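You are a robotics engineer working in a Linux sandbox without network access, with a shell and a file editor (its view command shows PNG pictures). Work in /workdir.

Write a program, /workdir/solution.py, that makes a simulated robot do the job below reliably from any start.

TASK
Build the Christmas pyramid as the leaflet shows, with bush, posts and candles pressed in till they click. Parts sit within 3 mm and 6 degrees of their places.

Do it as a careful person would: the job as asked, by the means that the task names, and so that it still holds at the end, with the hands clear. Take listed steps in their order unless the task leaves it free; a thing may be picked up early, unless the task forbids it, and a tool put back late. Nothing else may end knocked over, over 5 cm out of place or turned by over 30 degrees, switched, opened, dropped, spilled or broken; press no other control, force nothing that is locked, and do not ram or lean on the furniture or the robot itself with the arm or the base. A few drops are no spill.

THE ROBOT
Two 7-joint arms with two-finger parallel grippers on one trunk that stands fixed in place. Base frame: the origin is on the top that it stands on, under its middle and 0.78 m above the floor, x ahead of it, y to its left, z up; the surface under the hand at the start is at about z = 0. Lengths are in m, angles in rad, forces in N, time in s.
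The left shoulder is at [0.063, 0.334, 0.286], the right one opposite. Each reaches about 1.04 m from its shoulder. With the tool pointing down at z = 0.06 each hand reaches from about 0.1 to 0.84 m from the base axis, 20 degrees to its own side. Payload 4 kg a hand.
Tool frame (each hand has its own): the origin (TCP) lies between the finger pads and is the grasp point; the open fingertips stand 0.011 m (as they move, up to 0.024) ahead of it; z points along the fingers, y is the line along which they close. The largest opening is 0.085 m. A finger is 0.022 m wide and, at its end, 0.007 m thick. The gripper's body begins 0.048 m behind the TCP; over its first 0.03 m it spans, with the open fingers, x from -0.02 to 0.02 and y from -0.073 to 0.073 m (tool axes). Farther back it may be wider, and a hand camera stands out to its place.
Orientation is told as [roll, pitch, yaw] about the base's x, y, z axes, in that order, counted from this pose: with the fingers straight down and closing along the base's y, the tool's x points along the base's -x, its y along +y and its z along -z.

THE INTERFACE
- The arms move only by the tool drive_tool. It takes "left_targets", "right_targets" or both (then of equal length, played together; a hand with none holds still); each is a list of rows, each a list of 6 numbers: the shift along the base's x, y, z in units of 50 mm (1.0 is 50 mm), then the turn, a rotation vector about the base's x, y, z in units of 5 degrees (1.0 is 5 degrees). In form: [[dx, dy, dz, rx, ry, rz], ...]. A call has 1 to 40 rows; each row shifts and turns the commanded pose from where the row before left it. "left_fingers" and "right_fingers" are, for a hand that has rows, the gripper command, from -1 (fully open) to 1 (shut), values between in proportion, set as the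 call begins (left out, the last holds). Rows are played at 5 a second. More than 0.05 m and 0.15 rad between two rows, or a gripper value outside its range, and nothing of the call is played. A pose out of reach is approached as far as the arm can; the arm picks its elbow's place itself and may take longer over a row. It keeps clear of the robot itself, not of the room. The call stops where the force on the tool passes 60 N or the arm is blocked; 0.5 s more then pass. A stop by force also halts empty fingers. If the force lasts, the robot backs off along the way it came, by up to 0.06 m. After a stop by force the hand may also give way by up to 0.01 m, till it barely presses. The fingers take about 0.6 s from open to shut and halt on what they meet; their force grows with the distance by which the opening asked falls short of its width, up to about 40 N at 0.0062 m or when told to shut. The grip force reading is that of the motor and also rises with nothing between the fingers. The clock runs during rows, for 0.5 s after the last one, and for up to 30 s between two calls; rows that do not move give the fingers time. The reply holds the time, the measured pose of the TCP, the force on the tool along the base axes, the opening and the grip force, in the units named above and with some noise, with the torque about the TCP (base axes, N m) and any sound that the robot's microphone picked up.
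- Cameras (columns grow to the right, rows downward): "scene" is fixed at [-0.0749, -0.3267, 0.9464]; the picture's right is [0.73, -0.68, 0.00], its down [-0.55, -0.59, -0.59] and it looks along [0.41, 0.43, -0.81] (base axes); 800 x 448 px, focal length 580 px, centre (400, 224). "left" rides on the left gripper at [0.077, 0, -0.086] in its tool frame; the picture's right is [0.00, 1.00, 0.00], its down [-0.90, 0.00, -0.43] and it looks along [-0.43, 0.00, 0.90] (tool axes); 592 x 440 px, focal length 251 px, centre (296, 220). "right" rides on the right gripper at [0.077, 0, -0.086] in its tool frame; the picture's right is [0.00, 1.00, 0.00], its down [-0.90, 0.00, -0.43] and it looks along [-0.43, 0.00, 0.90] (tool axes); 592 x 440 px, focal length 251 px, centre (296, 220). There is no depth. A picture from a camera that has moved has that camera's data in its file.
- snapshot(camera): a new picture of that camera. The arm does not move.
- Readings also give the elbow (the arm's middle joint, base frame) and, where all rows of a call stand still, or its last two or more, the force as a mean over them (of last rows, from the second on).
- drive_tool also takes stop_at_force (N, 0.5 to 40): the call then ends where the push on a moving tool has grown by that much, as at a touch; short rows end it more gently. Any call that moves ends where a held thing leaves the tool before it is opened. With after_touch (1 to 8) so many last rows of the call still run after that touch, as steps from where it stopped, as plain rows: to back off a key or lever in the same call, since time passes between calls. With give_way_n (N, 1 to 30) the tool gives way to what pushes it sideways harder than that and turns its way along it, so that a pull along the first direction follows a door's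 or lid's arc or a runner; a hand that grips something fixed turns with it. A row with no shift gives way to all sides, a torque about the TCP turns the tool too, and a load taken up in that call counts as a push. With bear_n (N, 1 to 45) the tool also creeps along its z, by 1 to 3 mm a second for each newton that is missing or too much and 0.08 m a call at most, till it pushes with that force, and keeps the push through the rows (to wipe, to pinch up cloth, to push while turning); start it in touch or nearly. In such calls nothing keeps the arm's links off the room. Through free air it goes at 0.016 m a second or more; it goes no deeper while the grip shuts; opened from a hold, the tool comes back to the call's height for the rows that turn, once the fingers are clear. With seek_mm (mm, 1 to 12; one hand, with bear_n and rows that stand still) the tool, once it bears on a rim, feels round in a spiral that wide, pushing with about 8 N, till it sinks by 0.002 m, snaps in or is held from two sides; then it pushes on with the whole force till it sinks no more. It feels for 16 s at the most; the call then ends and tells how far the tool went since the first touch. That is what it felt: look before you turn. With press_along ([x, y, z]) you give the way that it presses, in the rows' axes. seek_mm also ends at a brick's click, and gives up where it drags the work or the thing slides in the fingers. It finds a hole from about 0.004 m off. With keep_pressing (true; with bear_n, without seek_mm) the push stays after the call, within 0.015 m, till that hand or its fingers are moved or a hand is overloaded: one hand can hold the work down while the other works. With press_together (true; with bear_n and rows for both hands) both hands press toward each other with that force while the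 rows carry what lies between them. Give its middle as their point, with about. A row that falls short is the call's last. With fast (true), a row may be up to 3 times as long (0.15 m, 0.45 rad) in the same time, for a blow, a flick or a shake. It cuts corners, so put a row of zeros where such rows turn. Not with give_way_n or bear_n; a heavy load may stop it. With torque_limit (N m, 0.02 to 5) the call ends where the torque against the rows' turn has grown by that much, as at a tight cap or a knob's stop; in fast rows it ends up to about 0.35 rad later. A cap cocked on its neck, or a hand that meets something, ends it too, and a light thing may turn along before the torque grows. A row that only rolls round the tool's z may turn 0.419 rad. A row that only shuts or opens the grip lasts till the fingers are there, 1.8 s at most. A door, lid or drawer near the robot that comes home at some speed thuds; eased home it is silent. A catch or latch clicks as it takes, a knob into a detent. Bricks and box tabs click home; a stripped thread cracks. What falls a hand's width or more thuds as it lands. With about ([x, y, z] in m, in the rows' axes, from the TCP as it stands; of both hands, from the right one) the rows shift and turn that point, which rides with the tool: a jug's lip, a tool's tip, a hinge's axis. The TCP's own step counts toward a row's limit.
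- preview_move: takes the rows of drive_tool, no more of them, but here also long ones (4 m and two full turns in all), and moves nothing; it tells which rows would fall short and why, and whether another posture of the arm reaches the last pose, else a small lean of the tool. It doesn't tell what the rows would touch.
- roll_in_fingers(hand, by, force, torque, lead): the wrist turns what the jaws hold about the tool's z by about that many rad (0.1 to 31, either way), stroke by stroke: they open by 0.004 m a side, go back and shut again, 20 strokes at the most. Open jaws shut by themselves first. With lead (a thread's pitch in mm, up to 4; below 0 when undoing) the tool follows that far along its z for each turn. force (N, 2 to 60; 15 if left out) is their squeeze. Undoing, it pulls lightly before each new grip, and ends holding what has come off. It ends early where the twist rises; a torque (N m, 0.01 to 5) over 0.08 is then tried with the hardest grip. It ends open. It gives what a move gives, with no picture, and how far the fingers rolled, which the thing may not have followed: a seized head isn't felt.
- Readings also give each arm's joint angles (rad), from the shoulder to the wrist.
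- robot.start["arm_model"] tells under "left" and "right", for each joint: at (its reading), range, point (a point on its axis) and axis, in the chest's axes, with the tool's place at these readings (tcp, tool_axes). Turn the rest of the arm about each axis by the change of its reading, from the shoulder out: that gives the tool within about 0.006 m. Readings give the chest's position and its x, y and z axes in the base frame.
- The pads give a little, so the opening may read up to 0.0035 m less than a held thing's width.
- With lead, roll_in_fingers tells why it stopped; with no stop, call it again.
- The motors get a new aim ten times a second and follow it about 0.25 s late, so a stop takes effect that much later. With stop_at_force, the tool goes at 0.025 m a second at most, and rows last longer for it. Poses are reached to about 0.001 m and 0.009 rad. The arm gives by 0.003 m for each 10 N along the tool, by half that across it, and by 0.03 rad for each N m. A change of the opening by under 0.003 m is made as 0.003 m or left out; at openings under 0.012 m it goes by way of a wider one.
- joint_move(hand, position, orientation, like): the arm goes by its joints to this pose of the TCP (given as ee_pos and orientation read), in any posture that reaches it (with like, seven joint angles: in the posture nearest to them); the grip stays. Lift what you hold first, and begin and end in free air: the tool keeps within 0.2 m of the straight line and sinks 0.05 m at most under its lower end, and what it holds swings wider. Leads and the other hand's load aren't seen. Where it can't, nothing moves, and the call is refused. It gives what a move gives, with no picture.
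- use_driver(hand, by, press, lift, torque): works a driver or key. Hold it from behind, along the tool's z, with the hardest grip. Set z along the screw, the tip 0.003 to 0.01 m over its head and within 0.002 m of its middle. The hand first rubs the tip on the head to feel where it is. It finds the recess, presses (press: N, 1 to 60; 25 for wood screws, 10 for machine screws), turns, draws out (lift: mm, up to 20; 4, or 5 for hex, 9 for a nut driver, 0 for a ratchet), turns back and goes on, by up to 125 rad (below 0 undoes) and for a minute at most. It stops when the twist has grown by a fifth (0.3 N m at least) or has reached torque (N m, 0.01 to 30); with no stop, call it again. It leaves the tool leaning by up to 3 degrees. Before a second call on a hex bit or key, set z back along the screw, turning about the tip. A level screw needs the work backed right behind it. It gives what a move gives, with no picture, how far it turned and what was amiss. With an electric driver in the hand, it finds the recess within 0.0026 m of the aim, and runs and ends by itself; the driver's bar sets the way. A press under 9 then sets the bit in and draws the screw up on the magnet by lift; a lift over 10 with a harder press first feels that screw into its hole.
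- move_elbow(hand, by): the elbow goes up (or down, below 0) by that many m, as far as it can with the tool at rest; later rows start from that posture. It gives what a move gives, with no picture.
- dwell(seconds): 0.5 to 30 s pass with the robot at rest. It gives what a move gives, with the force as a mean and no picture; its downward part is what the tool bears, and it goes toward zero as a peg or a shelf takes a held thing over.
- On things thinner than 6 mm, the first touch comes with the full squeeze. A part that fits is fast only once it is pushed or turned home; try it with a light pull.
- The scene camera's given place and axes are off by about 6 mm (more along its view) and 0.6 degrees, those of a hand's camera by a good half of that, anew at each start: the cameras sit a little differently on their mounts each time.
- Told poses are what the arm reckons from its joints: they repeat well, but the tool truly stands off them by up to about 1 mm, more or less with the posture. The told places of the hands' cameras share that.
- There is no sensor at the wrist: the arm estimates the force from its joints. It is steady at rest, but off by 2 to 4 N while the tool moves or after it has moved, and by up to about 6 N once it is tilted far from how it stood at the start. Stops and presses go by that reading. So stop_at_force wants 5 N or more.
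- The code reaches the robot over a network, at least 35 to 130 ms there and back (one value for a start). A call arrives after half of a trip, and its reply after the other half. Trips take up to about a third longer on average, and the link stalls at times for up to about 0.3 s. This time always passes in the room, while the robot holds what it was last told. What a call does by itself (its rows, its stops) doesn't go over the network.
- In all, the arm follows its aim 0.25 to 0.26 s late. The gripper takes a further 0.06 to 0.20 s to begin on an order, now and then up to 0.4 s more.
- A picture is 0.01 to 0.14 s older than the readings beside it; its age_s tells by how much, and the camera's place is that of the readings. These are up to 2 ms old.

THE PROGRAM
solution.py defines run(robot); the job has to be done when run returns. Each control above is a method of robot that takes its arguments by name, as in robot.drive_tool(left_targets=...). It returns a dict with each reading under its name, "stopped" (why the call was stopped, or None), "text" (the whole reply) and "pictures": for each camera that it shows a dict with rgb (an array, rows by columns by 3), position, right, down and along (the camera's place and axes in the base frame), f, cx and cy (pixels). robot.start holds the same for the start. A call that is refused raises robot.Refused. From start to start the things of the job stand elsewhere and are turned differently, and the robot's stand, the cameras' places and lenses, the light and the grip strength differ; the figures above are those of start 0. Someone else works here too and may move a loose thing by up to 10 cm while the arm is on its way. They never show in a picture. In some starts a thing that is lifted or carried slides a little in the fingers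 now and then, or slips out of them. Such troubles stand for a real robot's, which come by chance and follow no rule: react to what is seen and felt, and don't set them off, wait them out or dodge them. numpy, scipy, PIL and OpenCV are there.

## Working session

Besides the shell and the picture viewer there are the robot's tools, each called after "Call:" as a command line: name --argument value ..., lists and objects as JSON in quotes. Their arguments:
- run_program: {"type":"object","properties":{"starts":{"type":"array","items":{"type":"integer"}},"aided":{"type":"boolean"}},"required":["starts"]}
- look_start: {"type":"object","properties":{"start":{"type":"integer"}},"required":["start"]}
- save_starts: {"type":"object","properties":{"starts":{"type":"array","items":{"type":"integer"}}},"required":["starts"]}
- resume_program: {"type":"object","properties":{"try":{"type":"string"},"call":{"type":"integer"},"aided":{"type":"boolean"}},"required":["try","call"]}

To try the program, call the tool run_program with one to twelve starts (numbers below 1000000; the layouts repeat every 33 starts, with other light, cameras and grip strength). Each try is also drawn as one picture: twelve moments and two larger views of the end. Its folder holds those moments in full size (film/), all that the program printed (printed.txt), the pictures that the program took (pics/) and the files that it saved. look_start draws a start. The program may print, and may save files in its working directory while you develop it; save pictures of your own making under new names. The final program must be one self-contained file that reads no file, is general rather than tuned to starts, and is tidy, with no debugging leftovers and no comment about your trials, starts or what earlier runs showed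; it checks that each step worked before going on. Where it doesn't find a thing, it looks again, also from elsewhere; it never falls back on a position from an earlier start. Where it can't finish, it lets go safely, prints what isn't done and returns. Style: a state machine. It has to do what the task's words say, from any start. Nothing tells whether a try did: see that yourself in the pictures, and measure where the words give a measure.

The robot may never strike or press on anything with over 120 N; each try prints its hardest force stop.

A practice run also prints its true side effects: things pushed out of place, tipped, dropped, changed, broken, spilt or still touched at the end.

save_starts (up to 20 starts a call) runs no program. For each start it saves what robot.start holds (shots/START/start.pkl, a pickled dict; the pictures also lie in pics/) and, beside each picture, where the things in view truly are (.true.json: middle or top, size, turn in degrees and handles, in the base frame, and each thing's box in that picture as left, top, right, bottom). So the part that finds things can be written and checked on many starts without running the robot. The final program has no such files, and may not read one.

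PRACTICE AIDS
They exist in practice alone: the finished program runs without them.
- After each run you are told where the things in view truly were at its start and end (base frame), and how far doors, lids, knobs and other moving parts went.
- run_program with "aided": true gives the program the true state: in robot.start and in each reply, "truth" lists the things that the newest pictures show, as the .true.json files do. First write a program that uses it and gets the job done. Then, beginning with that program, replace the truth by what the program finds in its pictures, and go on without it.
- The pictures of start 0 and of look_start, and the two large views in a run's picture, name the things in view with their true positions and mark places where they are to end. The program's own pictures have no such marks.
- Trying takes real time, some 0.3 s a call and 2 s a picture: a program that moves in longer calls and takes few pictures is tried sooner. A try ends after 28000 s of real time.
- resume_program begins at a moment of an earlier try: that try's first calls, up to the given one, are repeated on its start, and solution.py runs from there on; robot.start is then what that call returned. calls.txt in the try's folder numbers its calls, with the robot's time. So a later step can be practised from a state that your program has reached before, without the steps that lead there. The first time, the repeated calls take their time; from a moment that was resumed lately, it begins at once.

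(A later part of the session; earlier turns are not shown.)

```bash
cd /workdir; cat src/70_plan.py src/75_measure.py
```

```text
# ---------------------------------------------------------------- the leaflet's steps, and ways to grip

@dataclass
class Step:
    kind: Kind
    parent: Kind
    seats: list         # poses in the parent's frame
    depth: float        # the way from the first touch to the seat
    clicks: bool = False
    droop: float = 0.0  # by which the part sags in its seat once it is let go

    def resting(self, parent, number):
        return parent.place @ self.seats[number] @ pose(rotation=turn(Y * self.droop))


def seat(x, y, z, yaw=0.0):
    return pose(np.array([x, y, z]) * MM, turn(Z * yaw))


SHOULDER, TIP = 152.5 * MM, 176 * MM    # heights on the spindle
STEPS = {step.kind: step for step in (
    Step(BUSH, FOOT, [seat(0, 0, 20)], 8 * MM, clicks=True),
    Step(SPINDLE, FOOT, [seat(0, 0, 23)], 20 * MM),
    Step(TURNTABLE, SPINDLE, [seat(0, 0, 25, math.pi)], 151 * MM),
    Step(SPRUCE, TURNTABLE, [seat(*at, 6) for at in SPRUCE_RINGS], 6 * MM),
    Step(POST, FOOT, [seat(*at, 20) for at in POST_SOCKETS], 10 * MM, clicks=True),
    Step(BEAM, FOOT, [seat(0, 0, 152, math.pi / 2)], 47 * MM),
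    Step(CANDLE, FOOT, [seat(*at, 20) for at in CANDLE_CUPS], 11 * MM, clicks=True),
    Step(HUB, SPINDLE, [pose(SHOULDER * Z)], TIP - SHOULDER),
    Step(VANE, HUB, [shifted(frame, 6 * MM * Z) for frame in VANE_SOCKETS], 12 * MM, droop=4.7 * DEG))}
THREADED = (TURNTABLE, BEAM, HUB)   # these go over the spindle


@dataclass(eq=False)
class Grasp:
    tool: np.ndarray    # in the part's frame
    point: np.ndarray
    width: float
    cost: float
    firm: bool = True   # good enough to fit the part with, not only to move it


def pinch(point, width, reach, pitches, cost=0.0, yaws=(0,), roll=0, firm=True):
    """Grasps on a point of a part, with the fingertips `reach` mm beyond it."""
    point, grasps = np.array(point) * MM, []
    for yaw, pitch in itertools.product(yaws, pitches):
        rotation = turn(X * roll * DEG) @ tool_turn(yaw * DEG, pitch * DEG)
        tool = pose(point + (reach * MM - fingertip(width * MM)) * rotation[:, 2], rotation)
        grasps.append(Grasp(tool, point, width * MM, cost + abs(pitch) / 30, firm))
    return grasps


def pokes(thing, point, pitches):
    """Ways to set the shut fingertips on a point in the room, as grasps on a thing."""
    grasps = []
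    for yaw, pitch in itertools.product(steps(8, 1) * 2 * math.pi if thing.kind.folds else (0,), pitches):
        rotation = tool_turn(yaw, pitch * DEG)
        lowest = np.array([-11 * MM * np.sign(pitch), 0, fingertip(0)])
        grasps.append(Grasp(inverse(thing.place) @ pose(point - rotation @ lowest, rotation), point, 0.0, abs(pitch) / 15))
    return grasps


def blade_edges(vane):
    """The lower and the higher edge of a vane's blade, near its end."""
    return sorted(carry(vane.place @ BLADE_FRAME, MM * np.array([(80, 20, 0), (80, -20, 0)])), key=lambda point: point[2])


def lies_on_edge(vane):
    low, high = blade_edges(vane)
    return lean_of(vane.place) > 35 * DEG and high[2] - low[2] > 6 * MM


SLANTS = (0, 12, -12, 25, -25, 40, -40, 55, -55)
STEEP = (48, -48, 55, -55, 62, -62)     # for raising a part that lies
ACROSS = (90, -90, 75, -75, 110, -110)  # for moving it as it lies
GRASPS = {
    BUSH: pinch((0, 0, 17), 19.8, 6, (0,)) + pinch((0, 0, 19), 19.8, 3, SLANTS[1:5], 0.5)
    + pinch((0, 0, 12.5), 19.8, 0.5, STEEP, firm=False) + pinch((0, 0, 11.5), 19.8, 4, ACROSS, firm=False),
    SPINDLE: pinch((0, 0, 120), 7.6, 15, SLANTS) + pinch((0, 0, 75), 7.6, -1.5, STEEP, 1.0)
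    + pinch((0, 0, 70), 7.6, 4, ACROSS[:2], firm=False),
    TURNTABLE: pinch((0, 0, 21), 20, 4, (50, 58, -42), yaws=(0, 60))
    + pinch((0, 0, 20), 20, 9, (0,), yaws=(0, 30, 60, 90)),
    SPRUCE: pinch((0, 0, 26), 22.4, 7, SLANTS) + pinch((0, 0, 26), 22.4, 2.5, STEEP, 1.0)
    + pinch((0, 0, 21), 24, 5, ACROSS, firm=False),
    POST: pinch((0, 0, 100), 16, 15, (0,)) + pinch((0, 0, 105), 16, 8, SLANTS[1:], 0.5)
    + pinch((0, 0, 100), 16, 0, STEEP, 1.0) + pinch((0, 0, 72), 15, 4, ACROSS[:4], firm=False),
    BEAM: pinch((0, 0, 7), 26, 4, (0,)) + pinch((0, 0, 7), 26, 1.5, (0, 12, -12), 0.5)
    + pinch((30, 0, 7), 26, 4, (0,), 0.8, (0, 180)) + pinch((0, 0, 9), 26, 1.5, SLANTS[3:7], 0.5),
    CANDLE: pinch((0, 0, 45), 13.6, 15, (0,)) + pinch((0, 0, 48), 13.6, 6, SLANTS[1:], 0.7)
    + pinch((0, 0, 42), 13.6, -1.5, STEEP, 1.0) + pinch((0, 0, 33), 13.6, 4, ACROSS[:2], firm=False),
    HUB: pinch((0, 0, 28), 17.2, 7, (0,), yaws=(0, 30)) + pinch((0, 0, 30), 17.2, 4, SLANTS[1:5], 0.7),
    VANE: pinch((14, 0, 18.5), 7.9, 4, SLANTS[:5], 0, (0, 180)) + pinch((14, 0, 18.5), 7.9, 1.5, SLANTS[:7], 0.5, (0, 180))
    + pinch((35, 0, 19.3), 28, 4, SLANTS[:7], 1.0, (0, 180), 30, firm=False),
}


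# ---------------------------------------------------------------- choosing a hand, a grasp and where they go

BACK = 0.05         # how far from a part a hand comes in and draws off


@dataclass(eq=False)
class Site:
    """A place where a thing is or could be put."""
    thing: Thing
    place: np.ndarray
    rise: float = 0.025     # how far straight up the hand has to be free
    seat: int = None
    cost: float = 0.0


@dataclass(order=True)
class Stance:
    """One way for a hand to stand at a site; its opening and its way off are set once it has been judged."""
    cost: float
    site: Site = field(compare=False)
    place: np.ndarray = field(compare=False)
    tool: np.ndarray = field(compare=False)
    opening: float = field(compare=False, default=None)
    away: np.ndarray = field(compare=False, default=None)


@dataclass
class Plan:
    hand: Hand
    grasp: Grasp
    take: Stance
    put: Stance


def likenesses(kind, place):
    """The poses that look like this one; of a round part that lies, the first has a level y axis."""
    if not kind.folds and place[2, 2] < 0.9:
        place = place @ pose(rotation=turn(Z * math.atan2(place[2, 1], place[2, 0])))
    return [place @ spin for spin in kind.turns()]


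class Stances:
    """The stances for one hand and grasp, cheapest first, each judged only when its turn comes."""

    def __init__(self, planner, hand, grasp, sites):
        self.planner, self.world, self.hand, self.grasp, self.sites = planner, planner.world, hand, grasp, sites
        self.queue = None

    @property
    def bound(self):
        return 0.0 if self.queue is None else self.queue[0].cost if self.queue else math.inf

    @property
    def best(self):
        return self.queue[0] if self.queue and self.queue[0].away is not None else None

    def advance(self):
        if self.queue is None:
            self.queue = sorted(self.reachable())
            return
        stance = heapq.heappop(self.queue)
        choice = min(self.ways_in(stance), key=lambda way: way[0], default=None)
        if choice:
            stance.cost, stance.opening, stance.away = stance.cost + choice[0], *choice[1:]
            heapq.heappush(self.queue, stance)

    def cheapest(self):
        while self.bound < math.inf and not self.best:
            self.advance()
        return self.best

    def reachable(self):
        for site in self.sites:
            for place in likenesses(site.thing.kind, site.place):
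                tool = place @ self.grasp.tool
                if tool[2, 2] < -0.35 and self.world.height(jaws_shape(half_mm(self.grasp.width)), tool) > 1.2 * MM:
                    joints, cost = self.hand.arm.best(tool)
                    if cost < 8:
                        cost += site.cost + 0.1 * abs(joints - self.hand.joints).max() + 0.8 * (1 + tool[2, 2])
                        yield Stance(cost + self.planner.distrust(self.hand, tool), site, place, tool)

    def room(self, stance, opening, offsets):
        shape, least = hand_shape(half_mm(opening)), math.inf
        for offset in offsets:
            tool = shifted(stance.tool, offset)
            least = min(least, self.world.clearance(shape, tool, self.hand.other.parked_links, stance.site.thing))
            if least < 1.5 * MM or self.world.height(shape, tool) < 1.2 * MM:
                return 0.0
        return least

    def clears_part(self, stance, opening, away):
        shape, part = hand_shape(half_mm(opening)), [(stance.site.thing.kind.shape, stance.place)]
        return all(nearness(shape, shifted(stance.tool, d * away), part) > 0.8 * MM for d in (0, 0.006, 0.013, 0.022, 0.035))

    def ways_in(self, stance):
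        """The openings and directions that have room at a stance, each with what its nearness to things costs."""
        tool, arm, rise = stance.tool, self.hand.arm, stance.site.rise
        least = self.room(stance, self.grasp.width, [s * Z for s in (0, rise, *np.arange(0.012, rise, 0.025), rise + 0.03)])
        joints = arm.best(tool)[0]
        if not least or self.world.forearm_room(self.hand, joints) < 0.01:
            return
        if any(arm.nearest(shifted(tool, by), joints) is None for by in (-BACK * tool[:3, 2], (rise + 0.05) * Z)):
            return
        other_arm = self.hand.other.parked_links
        robot = min(self.world.robot_room(hand_shape(20), shifted(tool, up * Z), other_arm) for up in (0, 0.1))
        if robot < 4 * MM:
            return
        for slack in (8 * MM, 5 * MM, 3 * MM) if self.grasp.width else (0.0,):
            opening = self.grasp.width + 2 * slack
            for away in (Z, -tool[:3, 2]) if tool[2, 2] > -0.99 else (-tool[:3, 2],):
                room = min(least, self.room(stance, opening, [d * away for d in (0, 0.015, 0.03, BACK)]))
                if room and self.clears_part(stance, opening, away):
                    cost = 3 * max(0.0, 1 - room / 0.012) ** 2 + 1.5 * max(0.0, 1 - robot / 0.05) + 60 * (8 * MM - slack)
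                    yield cost, opening, away
                    if room >= min(least, 0.008):
                        return


class Planner:
    """Finds ways to move parts; it grows wary of stances that went wrong."""

    def __init__(self, world):
        self.world, self.failures = world, []

    def distrust(self, hand, tool):
        return 2.0 * sum(other is hand and bool(np.less(gap(tool, failed), (0.025, 0.35)).all())
                         for other, failed in self.failures)

    def seats(self, thing):
        """The free seats for a part; those that keep a rotor balanced cost less."""
        step = STEPS[thing.kind]
        taken = [t.seat for t in self.world.fitted(thing.kind)]
        sites = [Site(thing, self.world.first(step.parent).place @ place, step.depth + 0.01, number)
                 for number, place in enumerate(step.seats) if number not in taken]
        for site in sites if step.parent is HUB else ():
            site.cost = 0.7 * np.linalg.norm(sum(step.seats[number][:3, 0] for number in [site.seat, *taken]))
        return sites

    def spare_sites(self, thing):
        """Free places on the mat at which a part can be set down to be gripped anew."""
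        world, kind = self.world, thing.kind
        slab, place = world.mat
        half = slab.solids[0].outline.max(0) - 0.04
        spots = carry(place, list(itertools.product(np.arange(-half[0], half[0], 0.02), np.arange(-half[1], half[1], 0.02), [0])))
        cloud = np.concatenate([carry(where, shape.sparse) for shape, where in world.bodies(thing)])
        room = np.array([(np.linalg.norm(level(cloud - spot), axis=1) - 0.3 * cloud[:, 2]).min() for spot in spots])
        room = np.minimum(room, np.minimum(world.zone_room(spots) - 0.04, 0.12)) - 0.3 * np.maximum(0, 0.24 - spots[:, 0])
        sites = []
        for _ in range(5):
            spot, cost = spots[room.argmax()], 10 * (0.12 - room.max())
            room[np.linalg.norm(spots - spot, axis=1) < 0.08] = -1
            for rank, (roll, pitch) in enumerate(kind.spare_rests):
                for yaw in (0,) if (roll, pitch) == (0, 0) and not kind.folds else steps(8, 1) * 2 * math.pi / max(kind.folds, 1):
                    lying = laid(kind.shape, rest_turn(yaw, roll, pitch), spot)
                    if nearness(kind.shape, lying, world.bodies(thing)) > 0.012:
                        sites.append(Site(thing, lying, cost=cost + 2 * rank + 2 * max(0.0, lying[0, 2])))
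        return sites

    def move(self, takes, puts, active, limit=12.0, grasps=None):
        """The cheapest plan that takes a part from one of some sites to one of some others."""
        grasps = grasps or [grasp for grasp in GRASPS[takes[0].thing.kind] if grasp.firm or puts[0].seat is None]
        ways = [(grasp.cost + 0.7 * (hand is not active), *(Stances(self, hand, grasp, sites) for sites in (takes, puts)))
                for grasp in grasps for hand in self.world.hands]
        while True:
            cost, take, put = min(((c + t.bound + p.bound, t, p) for c, t, p in ways), key=lambda way: way[0])
            if cost > limit:
                return None
            if take.best and put.best:
                log('cost', cost, take.best.cost, put.best.cost, detail=True)  #dev
                return Plan(take.hand, take.grasp, take.best, put.best)
            (take if not take.best and (put.best or take.bound <= put.bound) else put).advance()

    def next_move(self, things, active):
        """A plan that fits one of these loose parts, or else sets one down where it can be gripped better."""
        takes = [Site(thing, thing.place, self.world.way_out(thing)) for thing in things]
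        plan = self.move(takes, [site for thing in things[:1] for site in self.seats(thing)], active)
        for take in takes if not plan else ():
            spare = self.spare_sites(take.thing)
            for _ in range(10):
                plan = spare and self.move([take], spare, active, 16.0)
                if not plan:
                    break
                if self.move([plan.put.site], self.seats(take.thing), plan.hand):
                    return plan
                spare.remove(plan.put.site)
            plan = None
        return plan

    def poke(self, thing, point, pitches, active):
        """A plan that brings shut fingertips to a point over a thing."""
        sites = [Site(thing, thing.place)]
        return self.move(sites, sites, active, 20.0, pokes(thing, point, pitches))

    def stance(self, hand, grasp, sites):
        return Stances(self, hand, grasp, sites).cheapest()


# ---------------------------------------------------------------- keeping track of the parts

FOUND = 0.42    # the score from which a fit is believed


def around(point, reach):
    return point[0] - reach, point[0] + reach, point[1] - reach, point[1] + reach


def occluders(world, thing):
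    """What stands about and may hide a thing."""
    return world.bodies(thing, *(hand.load for hand in world.hands))


def fit_grip(world, hand, views, point):
    """Fits the held part's pose. One camera sees too little of a slide between the pads; with two it is sought."""
    shape, others, start, axes = hand.load.kind.shape, occluders(world, hand.load), hand.held, hand.tool[:3, :3]

    def fit_from(place, loose, **options):
        spread = (loose * MM, 0.7 * MM, loose * MM, 1 * DEG, 1.5 * loose * DEG, 1 * DEG)
        return refine(shape, place, views, spread, others, axes=axes, pivot=point, **options)

    if len(views) < 2:
        return fit_from(start, 0.7)
    notch = min(6 * DEG, 5 * MM / np.linalg.norm(shape.sparse - point, axis=1).max())
    slides = [nudge(start, np.r_[axes @ (x * MM, 0, z * MM), axes[:, 1] * k * notch], carry(start, point))
              for x, z in ((0, 0), (0, 4), (0, 8), (0, 12), (0, -4), (4, 2), (-4, 2))
              for k in (0, 1, -1, 2.2, -2.2, 3.7, -3.7, 5.5, -5.5)]
    rough = sorted((fit_from(place, 2, slacks=(3, 2, 1.5)) for place in slides), key=lambda fit: -fit.score)
    kept, slid = fit_from(start, 2), best_fit(fit_from(fit.place, 2) for fit in rough[:4])
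    log('grip', kept.score, kept.count, eul(inverse(hand.tool) @ kept.place @ inverse(hand.grip)), 'slid', slid.score, eul(inverse(hand.tool) @ slid.place @ inverse(hand.grip)), 'was', truth_of(hand.link, Thing(hand.load.kind, start)), 'now', truth_of(hand.link, Thing(hand.load.kind, kept.place))[1:2], detail=slid.score < kept.score + 0.05 and gap(kept.place, start)[0] < 0.002)  #dev
    return slid if slid.score > kept.score + 0.05 else kept


def track_foot(world, views):
    """Finds the foot anew, even where it has been moved; tells whether it is where the views would show it."""
    foot = world.first(FOOT)
    spread = [2 * MM] * 2 + [0.7 * MM] + [0.05 * DEG] * 2 + [1.5 * DEG]
    fit = refine(FOOT.shape, foot.place, views, spread, occluders(world, foot))
    log('foot', fit.score, fit.count, eul(fit.place), detail=fit.score > 0.55)  #dev
    if fit.count < 100:
        return True
    if fit.score < FOUND:
        fit = best_fit([fit, *search(FOOT, views, around(foot.middle, 0.15), world)])
    if fit.score > FOUND:
        world.shift(foot, min(likenesses(FOOT, fit.place), key=lambda place: gap(place, foot.place)[1]))
    return fit.score > FOUND


def register(world, view):
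    """Corrects a view's place so that it agrees with the other camera on where the foot is."""
    foot = world.first(FOOT)
    fit = refine(FOOT.shape, foot.place, [view], [2 * MM] * 3 + [0.05 * DEG] * 3, occluders(world, foot))
    log('register', fit.score, fit.count, eul(inverse(foot.place) @ fit.place), detail=fit.score > 0.5 and fit.count > 100)  #dev
    if fit.score > FOUND:
        view.told = foot.place @ inverse(fit.place) @ view.told


def track_spindle(world, views):
    """Finds how the spindle leans in its bush; tells whether it was seen."""
    spindle, pivot = world.first(SPINDLE), 0.01 * Z
    upright, others = STEPS[SPINDLE].resting(spindle.parent, 0), occluders(world, spindle)
    starts = [nudge(upright, np.r_[0, 0, 0, lean * DEG], carry(upright, pivot)) for lean in [0 * X, *0.8 * circle(6)]]
    fits = [refine(SPINDLE.shape, start, views, [0.3 * MM] * 3 + [0.5 * DEG] * 2 + [0.01 * DEG], others, pivot=pivot)
            for start in starts]
    fit = max(fits, key=lambda fit: fit.score - 0.02 * (lean_of(fit.place) / DEG) ** 2)
    seen = fit.score > 0.35 and lean_of(fit.place) < 2.5 * DEG
    log('spindle', fit.score, fit.count, eul(fit.place), truth_of(world.hands[0].link, Thing(SPINDLE, fit.place)), detail=fit.score > 0.5)  #dev
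    for v in views: show('spindle', v, [(SPINDLE.shape, fit.place)], others, carry(fit.place, 0.16 * Z))  #dev
    if seen:
        world.shift(spindle, fit.place)
    return seen


def track_rotor(world, rotor, views):
    """Finds how the turntable or the hub has turned and tipped; tells whether it was seen."""
    kind, others, period = rotor.kind, occluders(world, rotor), 2 * math.pi / rotor.kind.folds
    centre = STEPS[SPINDLE].resting(world.first(FOOT), 0) @ STEPS[kind].seats[0]
    spread = [1 * MM] * 2 + [0.6 * MM] + [1.2 * DEG] * 2 + [8 * DEG]
    starts = [pose(centre[:3, 3], turn(Z * (yaw_of(rotor.place) + angle))) for angle in (steps(period, 9 * DEG) - 0.5) * period]
    fit = best_fit(refine(kind.shape, start, views, spread, others) for start in [rotor.place, *starts])
    log(kind.name, fit.score, fit.count, eul(fit.place), truth_of(world.hands[0].link, Thing(kind, fit.place)), detail=fit.score > 0.55 and gap(fit.place, rotor.place)[1] < 3 * DEG)  #dev
    if fit.score < FOUND or fit.count < 60:
        return False
    place = min(likenesses(kind, fit.place), key=lambda p: gap(p, rotor.place)[1])
    riders = [t for t in world.things if t.parent is rotor and not t.doubted]
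    if gap(place, rotor.place)[1] > 6 * DEG and 0 < len(riders) < kind.folds:
        solid = world.bodies(*riders, *(hand.load for hand in world.hands))
        place = max(likenesses(kind, place), key=lambda p: sum(
            refine(t.kind.shape, p @ inverse(rotor.place) @ t.place, views, [1 * MM] * 3 + [2 * DEG] * 3, solid).score
            for t in riders))
    world.shift(rotor, place)
    return True


def in_seat(world, thing, views):
    """Whether the views show a fitted part in its seat; None where they show too little of it."""
    kind, step = thing.kind, STEPS[thing.kind]
    rest = step.resting(thing.parent, thing.seat)
    if kind in (TURNTABLE, HUB):
        track_rotor(world, thing, views)
        rest = spun_like(rest, thing.place)
    lean = 0.6 * DEG if kind is SPINDLE else 2 * DEG
    fit = refine(kind.shape, rest, views, [1.2 * MM] * 3 + [lean] * 2 + [2.5 * DEG], occluders(world, thing), pivot=0 * Z)
    distance, angle = gap(rest, fit.place)
    good = fit.score > FOUND and distance < 3.5 * MM and angle < 6 * DEG
    log('seat?', kind.name, thing.seat, good, fit.score, fit.count, eul(inverse(rest) @ fit.place), truth_of(world.hands[0].link, Thing(kind, fit.place)), detail=good and fit.score > 0.52)  #dev
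    for v in views[:1 if good else 3]: show('seat', v, [(kind.shape, fit.place)], occluders(world, thing))  #dev
    if fit.count < 30:
        return None
    if good and kind not in (SPINDLE, TURNTABLE, HUB) and not thing.fast:
        thing.place = fit.place
    return good


def stuck(world, thing, views):
    """The best fit for a part that stands above its seat."""
    step = STEPS[thing.kind]
    rest = spun_like(step.resting(thing.parent, thing.seat), thing.place)
    return best_fit(refine(thing.kind.shape, shifted(rest, rise * Z), views, [3 * MM] * 3 + [8 * DEG] * 3, occluders(world, thing))
                    for rise in np.arange(4 * MM, step.depth + 3 * MM, 4 * MM))


def review_fitted(world, views):
    """Doubts the fitted parts that are not seen in their seats, and frees those that are seen beside them."""
    track_foot(world, views)
    for thing in [t for kind in STEPS for t in world.fitted(kind)]:
        near = nearest_views(views, thing.middle, 5)
        verdict = in_seat(world, thing, near) if near and thing in world.things and not thing.fast else None
        if verdict is not None:
            thing.doubted = not verdict
        if verdict is False:
            fit = stuck(world, thing, near)
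            log('stuck?', fit.score, eul(fit.place))  #dev
            if fit.score > 0.55 and not np.less(gap(fit.place, thing.place), (3.5 * MM, 8 * DEG)).all():
                world.remove(thing)
                world.add(thing.kind, fit.place)


def review_loose(world, things, views):
    """Corrects the poses of loose parts that the views show well; gives those that seem to be gone."""
    gone = []
    for thing in things:
        near = nearest_views(views, thing.middle, 4)
        if len(near) >= 2:
            fit = locate(thing.kind, thing.place, near, world, occluders(world, thing))
            if fit.count > 60 and fit.score > 0.55:
                thing.place = fit.place
            elif fit.count > 100 and fit.score < 0.3 and thing.kind is not VANE_HOLDER:
                log('gone', thing.kind.name, fit.score, fit.count, eul(thing.place))  #dev
                gone.append(thing)
    return gone


def leaners(world, kind, views, others):
    """Fits for a kind of part in those of its stands that are not known to be taken."""
    stands = [place for shape, place in world.stands if shape is STANDS.get(kind)
              and all(gap(place, thing.place)[0] > 0.01 for thing in world.all(kind))]
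    nears = [nearest_views(views, carry(place, kind.shape.middle), 4) for place in stands]
    return [locate_in_stand(kind, place, near, world, others) for place, near in zip(stands, nears) if len(near) > 1]


def find_missing(world, views, box, mirages):
    """Adds the missing parts that the views show; gives the places of matches too poor to be believed."""
    leads = []
    for kind in (TURNTABLE, HUB, BEAM, POST, SPINDLE, CANDLE, SPRUCE, VANE, BUSH, VANE_HOLDER):
        for model in (stood(kind), kind) if kind in STANDS else (kind,):
            wanted, doubted = world.missing(kind), [t for t in world.all(kind) if t.doubted]
            if not wanted:
                break
            others = world.bodies(*doubted)
            fits = search(model, views, box, world, others, wanted, leaners(world, model, views, others))
            log('found', kind.name, [f.score for f in fits[:wanted + 1]], [eul(f.place).round().astype(int).tolist() for f in fits[:wanted]] if kind is not VANE_HOLDER else '')  #dev
            fits = [fit for fit in fits if sum(other is kind and gap(fit.place, place)[0] < 0.015 for other, place in mirages) < 2
                    and not any(overlap(kind.shape, fit.place, *t.body) for t in doubted)]
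            for fit in fits[:wanted]:
                if fit.score > FOUND + 0.08 * bool(doubted):
                    world.add(kind, fit.place)
                    if model is not kind:
                        world.stands.append((STANDS[kind], fit.place))
                elif kind is not VANE_HOLDER:
                    leads.append(fit)
    return [fit.place[:3, 3] for fit in sorted(leads, key=lambda fit: -fit.score) if fit.score > 0.3]
```

```bash
cd /workdir; sed -n 1,290p src/80_job.py
```

```text
# ---------------------------------------------------------------- the job

class State(enum.Enum):
    SURVEY = enum.auto()        # look over the whole table
    SEARCH = enum.auto()        # look round one spot
    FIND = enum.auto()          # bring the list of parts up to date from those pictures
    CHOOSE = enum.auto()        # plan the leaflet's next step
    FLATTEN = enum.auto()       # lay a vane that lies on its blade's edge flat
    APPROACH = enum.auto()      # hover over the part and measure it
    GRASP = enum.auto()
    ALIGN = enum.auto()         # carry it over its seat and measure both, with the other hand looking on
    INSERT = enum.auto()
    SET_DOWN = enum.auto()      # put it on the mat, to be gripped anew
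    RELEASE = enum.auto()
    CHECK = enum.auto()         # see that it sits in its seat
    PRESS = enum.auto()         # press on a part that has not clicked yet
    SQUARE = enum.auto()        # turn the turntable or the hub back to where the leaflet has it
    INSPECT = enum.auto()       # look round the finished pyramid
    RECOVER = enum.auto()
    FINISH = enum.auto()
    END = enum.auto()


SURVEY_SPOTS = [(0.23, 0.57, 0), (0.40, 0.52, 10), (0.40, 0.32, 10), (0.40, 0.10, 10), (0.25, 0.08, 0)]
HOPS = np.concatenate([[0 * X], 1.1 * MM * circle(8)[[0, 4, 2, 6, 1, 5, 3, 7]], 2.1 * MM * circle(12)])
HOVER = 0.02    # the height over its seat's mouth at which a part is measured
MOST_MISHAPS, MOST_SEARCHES, MOST_FLATTENINGS = 40, 4, 12


class Job:
    def __init__(self, robot):
        self.link = Link(robot)
        self.hands = [Hand(self.link, name) for name in HANDS]
        self.hands[0].other, self.hands[1].other = self.hands[::-1]
        self.world = World(self.hands)
        self.planner = Planner(self.world)
        self.hand = self.hands[0]       # the one that works; the other is parked or looks on
        self.watched = False
        self.plan = self.part = None
        self.stance = None              # while the fingers are round a part
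        self.views, self.box, self.spot = [], None, None
        self.mishaps, self.mirages = [], []
        self.surveys = self.searches = self.tries = self.squarings = self.flattenings = 0
        self.inspected = self.quitting = False

    def run(self, state=State.SURVEY):
        while state is not State.END:
            checkpoint(self, state)  #dev
            try:
                state = getattr(self, "on_" + state.name.lower())()
            except Failed as trouble:
                print(f"{state.name.lower()}: {trouble}")
                log('FAILED', state.name, trouble)  #dev
                self.mishaps.append(state)
                self.quitting |= len(self.mishaps) >= MOST_MISHAPS
                state = State.RECOVER if len(self.mishaps) < MOST_MISHAPS + 3 else State.FINISH

    # ------------------------------------------------------------ moving and looking

    def park(self, hand):
        self.watched = False
        if gap(hand.tool, hand.parking)[0] > 0.02:
            go(self.world, hand, hand.parking)

    def use(self, hand):
        self.park(hand.other)
        self.hand = hand

    def look_from(self, tools):
        views = []
        for tool in tools:
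            try:
                go(self.world, self.hand, tool)
            except NoWay as trouble:
                log('skipped view', trouble)  #dev
                continue
            views.append(self.hand.look())
        return views

    def look_round(self, point, distance, stride):
        self.use(self.hand)
        if len(ring(self.world, self.hand, point, distance)) < 5:
            self.use(min(self.hands, key=lambda hand: math.dist(hand.arm.shoulder, point)))
        self.views = self.look_from(ring(self.world, self.hand, point, distance)[::stride])
        self.box, self.spot = around(point, 0.2), None

    def calibrate_camera(self):
        foot, mount = self.world.first(FOOT), self.hand.mount
        views = self.look_from(ring(self.world, self.hand, foot.middle, 0.35))
        if len(views) < 4:
            raise Failed("too few views of the foot")
        foot.place = calibrate(mount, views, FOOT.shape, foot.place)
        spots = carry(foot.place, 0.04 * circle(40) + 0.02 * Z)
        colours = np.concatenate([view.lookup(view.rgb, view.project(spots)) for view in views])
        mount.cast[:2] = np.median(tones(colours), 0)[:2] - FOOT_TONE
        mount.known = True
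        log('calibrated', self.hand.name, len(views), eul(mount.error), eul(foot.place), mount.cast, min(refine(FOOT.shape, foot.place, [v], [.001] * 6, slacks=(1, 1, .8)).score for v in views))  #dev

    def call_onlooker(self):
        """Brings the other hand to where it sees the held part from the side."""
        seated = self.goal() @ inverse(self.hand.grip)
        for tool in side_views(self.world, self.hand, [seated, shifted(seated, BACK * self.plan.put.away)])[:4]:
            try:
                travel(self.world, self.hand.other, tool)
            except NoWay as trouble:
                log('no side view', trouble)  #dev
                continue
            self.watched = True
            log('onlooker', tooleul(tool), detail=True)  #dev
            return

    def side_view(self):
        """The onlooker's picture, in a list that is empty if there is no onlooker."""
        views = [self.hand.other.look()] if self.watched else []
        for view in views:
            register(self.world, view)
        return views

    def track_host(self, views):
        """Measures the spindle or the rotor that the held part is to go on."""
        world, kind = self.world, self.part.kind
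        host = SPINDLE if kind in THREADED else STEPS[kind].parent
        if host is SPINDLE:
            return track_spindle(world, views)
        return host is FOOT or track_rotor(world, world.first(host), views)

    # ------------------------------------------------------------ fitting a part

    def goal(self):
        """The seat's pose, turned as the plan has the part go in."""
        kind, put = self.part.kind, self.plan.put
        place = self.world.first(STEPS[kind].parent).place @ STEPS[kind].seats[put.site.seat]
        if not kind.folds:
            return spun_like(place, put.place)
        return min(likenesses(kind, place), key=lambda like: gap(like, put.place)[1])

    def off_plan(self):
        """Whether the hand would stand elsewhere at the seat than where it is known to have room."""
        return not np.less(gap(self.goal() @ inverse(self.hand.grip), self.plan.put.tool), (6 * MM, 4.5 * DEG)).all()

    def replan(self, to_seat=True):
        """Finds a way to put the part as it is now held into a seat, or else on the mat."""
        self.use(self.hand)
        planner, grasp = self.planner, replace(self.plan.grasp, tool=inverse(self.hand.grip))
        choices = [planner.spare_sites, planner.seats][:1 + grasp.firm][::-1 if to_seat else 1]
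        put = next(filter(None, (planner.stance(self.hand, grasp, sites(self.part)) for sites in choices)), None)
        if not put:
            raise Failed(f"no place to put the {self.part.kind.name}")
        self.plan = Plan(self.hand, grasp, self.plan.take, put)
        log('REPLAN', put.site.seat, put.cost, tooleul(put.tool))  #dev
        return State.SET_DOWN if put.site.seat is None else State.ALIGN

    def steer(self, place):
        """Brings the held part's lower end to a pose more finely than the arm's own steps."""
        hand, tilt = self.hand, np.zeros(3)
        hand.move(place @ inverse(hand.grip), 0.06)
        for _ in range(3):
            miss = level(place[:3, 3] - hand.held[:3, 3])
            log('  miss', miss * 1000, detail=True)  #dev
            if np.linalg.norm(miss) < 0.4 * MM:
                break
            lever = hand.held[2, 3] - hand.tool[2, 3]
            spin = np.cross(Z, miss) / lever
            if np.linalg.norm(miss) > 0.7 * MM or np.linalg.norm(tilt + spin) > 1.6 * DEG or abs(lever) > 0.07:
                hand.step(miss)
            else:
                hand.step(np.zeros(3), spin)
                tilt += spin

    def work_in(self, way, spare=2 * MM):
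        """Lowers the held part by a vector, or to within `spare` of that; where it stands on a rim, it tries beside."""
        hand, down = self.hand, unit(way)
        end, last = hand.tool[:3, 3] + way, HOPS[0]
        for hop in HOPS[:21 if self.tries else 9]:
            if hop.any():
                hand.drive([np.r_[-2.5 * MM * down, 0, 0, 0], np.r_[hop - last, 0, 0, 0]])
            hand.sink(down, (end - hand.tool[:3, 3]) @ down)
            log('  in', np.linalg.norm(way) * 1000, 'hop', hop[:2] * 1000, 'left', (end - hand.tool[:3, 3]) @ down * 1000, 'off', (hand.held[:3, 3] - self.goal()[:3, 3]) * 1000, detail=not hop.any() and (end - hand.tool[:3, 3]) @ down < spare)  #dev
            if (end - hand.tool[:3, 3]) @ down < spare or self.link.clicked:
                return
            if not hop.any(): show('blocked', hand.look(), [(self.part.kind.shape, hand.held)], (), hand.held[:3, 3]); log('  truth', truth_of(self.link, self.part))  #dev
            last = hop
        raise Failed(f"the {self.part.kind.name} does not go in")

    def thread(self, goal):
        """Passes the held part over the spindle's tip and shoulder."""
        spindle = self.world.first(SPINDLE).place
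        self.steer(pose(carry(spindle, (TIP + 3 * MM) * Z), goal[:3, :3]))
        self.work_in(-11 * MM * spindle[:3, 2])
        self.work_in(-(TIP - SHOULDER - 3 * MM) * spindle[:3, 2])

    def reach_in(self, stance, tool):
        self.hand.move(shifted(tool, 0.03 * stance.away))
        self.stance = stance
        self.hand.move(tool, 0.05, stop_at_force=12)

    def let_go(self):
        stance, self.stance, self.hand.load = self.stance, None, None
        self.hand.open(stance.opening)
        self.hand.move(shifted(self.hand.tool, BACK * stance.away), 0.06)

    def poise(self):
        """Brings the shut fingertips to where the plan has them."""
        take = self.plan.take
        self.use(self.plan.hand)
        go(self.world, self.hand, shifted(take.tool, BACK * take.away))
        self.hand.shut()
        self.hand.move(take.tool, 0.05, stop_at_force=12)

    def count_as_fitted(self):
        part, step = self.part, STEPS[self.part.kind]
        part.parent, part.seat = self.world.first(step.parent), self.plan.put.site.seat
        part.place = step.resting(part.parent, part.seat)
        if part.kind in (TURNTABLE, HUB):
            part.place = spun_like(part.place, self.hand.tool @ self.hand.grip)
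        part.fast = step.clicks and self.link.clicked

    def askew(self):
        """By how much the part's full rotor is turned from where the leaflet has it."""
        rotor = self.part.parent
        if rotor.kind not in THREADED or len(self.world.fitted(self.part.kind)) < self.part.kind.count:
            return 0.0
        wanted = self.world.first(FOOT).place @ STEPS[rotor.kind].seats[0]
        return wrap(yaw_of(rotor.place) - yaw_of(wanted), 2 * math.pi / rotor.kind.folds)

    def undone(self):
        """The parts that are not known to be home, in the leaflet's order."""
        home = {kind: sum(t.fast or not step.clicks for t in self.world.fitted(kind)) for kind, step in STEPS.items()}
        return [kind for kind in STEPS for _ in range(kind.count - home[kind])]

    # ------------------------------------------------------------ states

    def on_survey(self):
        world, self.views = self.world, []
        aside, yaw = (0.04 * math.sin(2.1 * self.surveys) * (X + Y), math.pi + 0.4 * math.sin(1.3 * self.surveys))
        self.surveys += 1
        for hand in sorted(self.hands, key=lambda hand: hand is not self.hand):
            self.use(hand)
            self.views += self.look_from([pose(aside + (x, y * hand.side, 0.3), tool_turn(yaw, pitch * DEG))
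                                          for x, y, pitch in SURVEY_SPOTS])
            if not world.first(FOOT):
                fits = search(FOOT, self.views, (0.2, 0.55, -0.3, 0.35), world)
                log('foot', [f.score for f in fits[:2]])  #dev
                if fits and fits[0].score > 0.2:
                    world.add(FOOT, min(likenesses(FOOT, fits[0].place), key=lambda place: abs(yaw_of(place))))
            if world.first(FOOT) and not hand.mount.known:
                self.calibrate_camera()
        if not all(hand.mount.known for hand in self.hands):
            raise Failed("the foot has not been seen by both hands")
        foot = world.first(FOOT).place
        if not world.mat:
            world.furnish(find_mat(self.views, foot))
        self.box, self.spot = (0.03, 0.62, foot[1, 3] - 0.55, foot[1, 3] + 0.6), None
        return State.FIND

    def on_search(self):
        self.look_round(self.spot, 0.3, 2)
        return State.FIND

    def on_inspect(self):
        self.inspected = True
        self.look_round(self.world.first(FOOT).middle + 0.1 * Z, 0.3, 1)
        return State.FIND

    def on_find(self):
        world = self.world
        review_fitted(world, self.views)
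        for thing in review_loose(world, [t for t in world.things if not t.parent and t.kind is not FOOT], self.views):
            world.remove(thing)
        leads = find_missing(world, self.views, self.box, self.mirages)
        self.views = []
        if not any(world.missing(kind) for kind in STEPS):
            return State.CHOOSE
        self.searches += 1
        if self.searches <= MOST_SEARCHES:
            self.spot = next(iter(leads + [t.middle for t in world.things if t.doubted]), None)
            return State.SEARCH if self.spot is not None and self.searches % 2 else State.SURVEY
        for thing in world.things:
            if thing.doubted:
                print(f"a {thing.kind.name} went into its seat but could not be seen there")
                thing.doubted = False
        return State.CHOOSE

    def on_choose(self):
        world, undone = self.world, self.undone()
        if self.quitting or not undone:
            return State.FINISH if self.quitting or self.inspected else State.INSPECT
        kind = undone[0]
```

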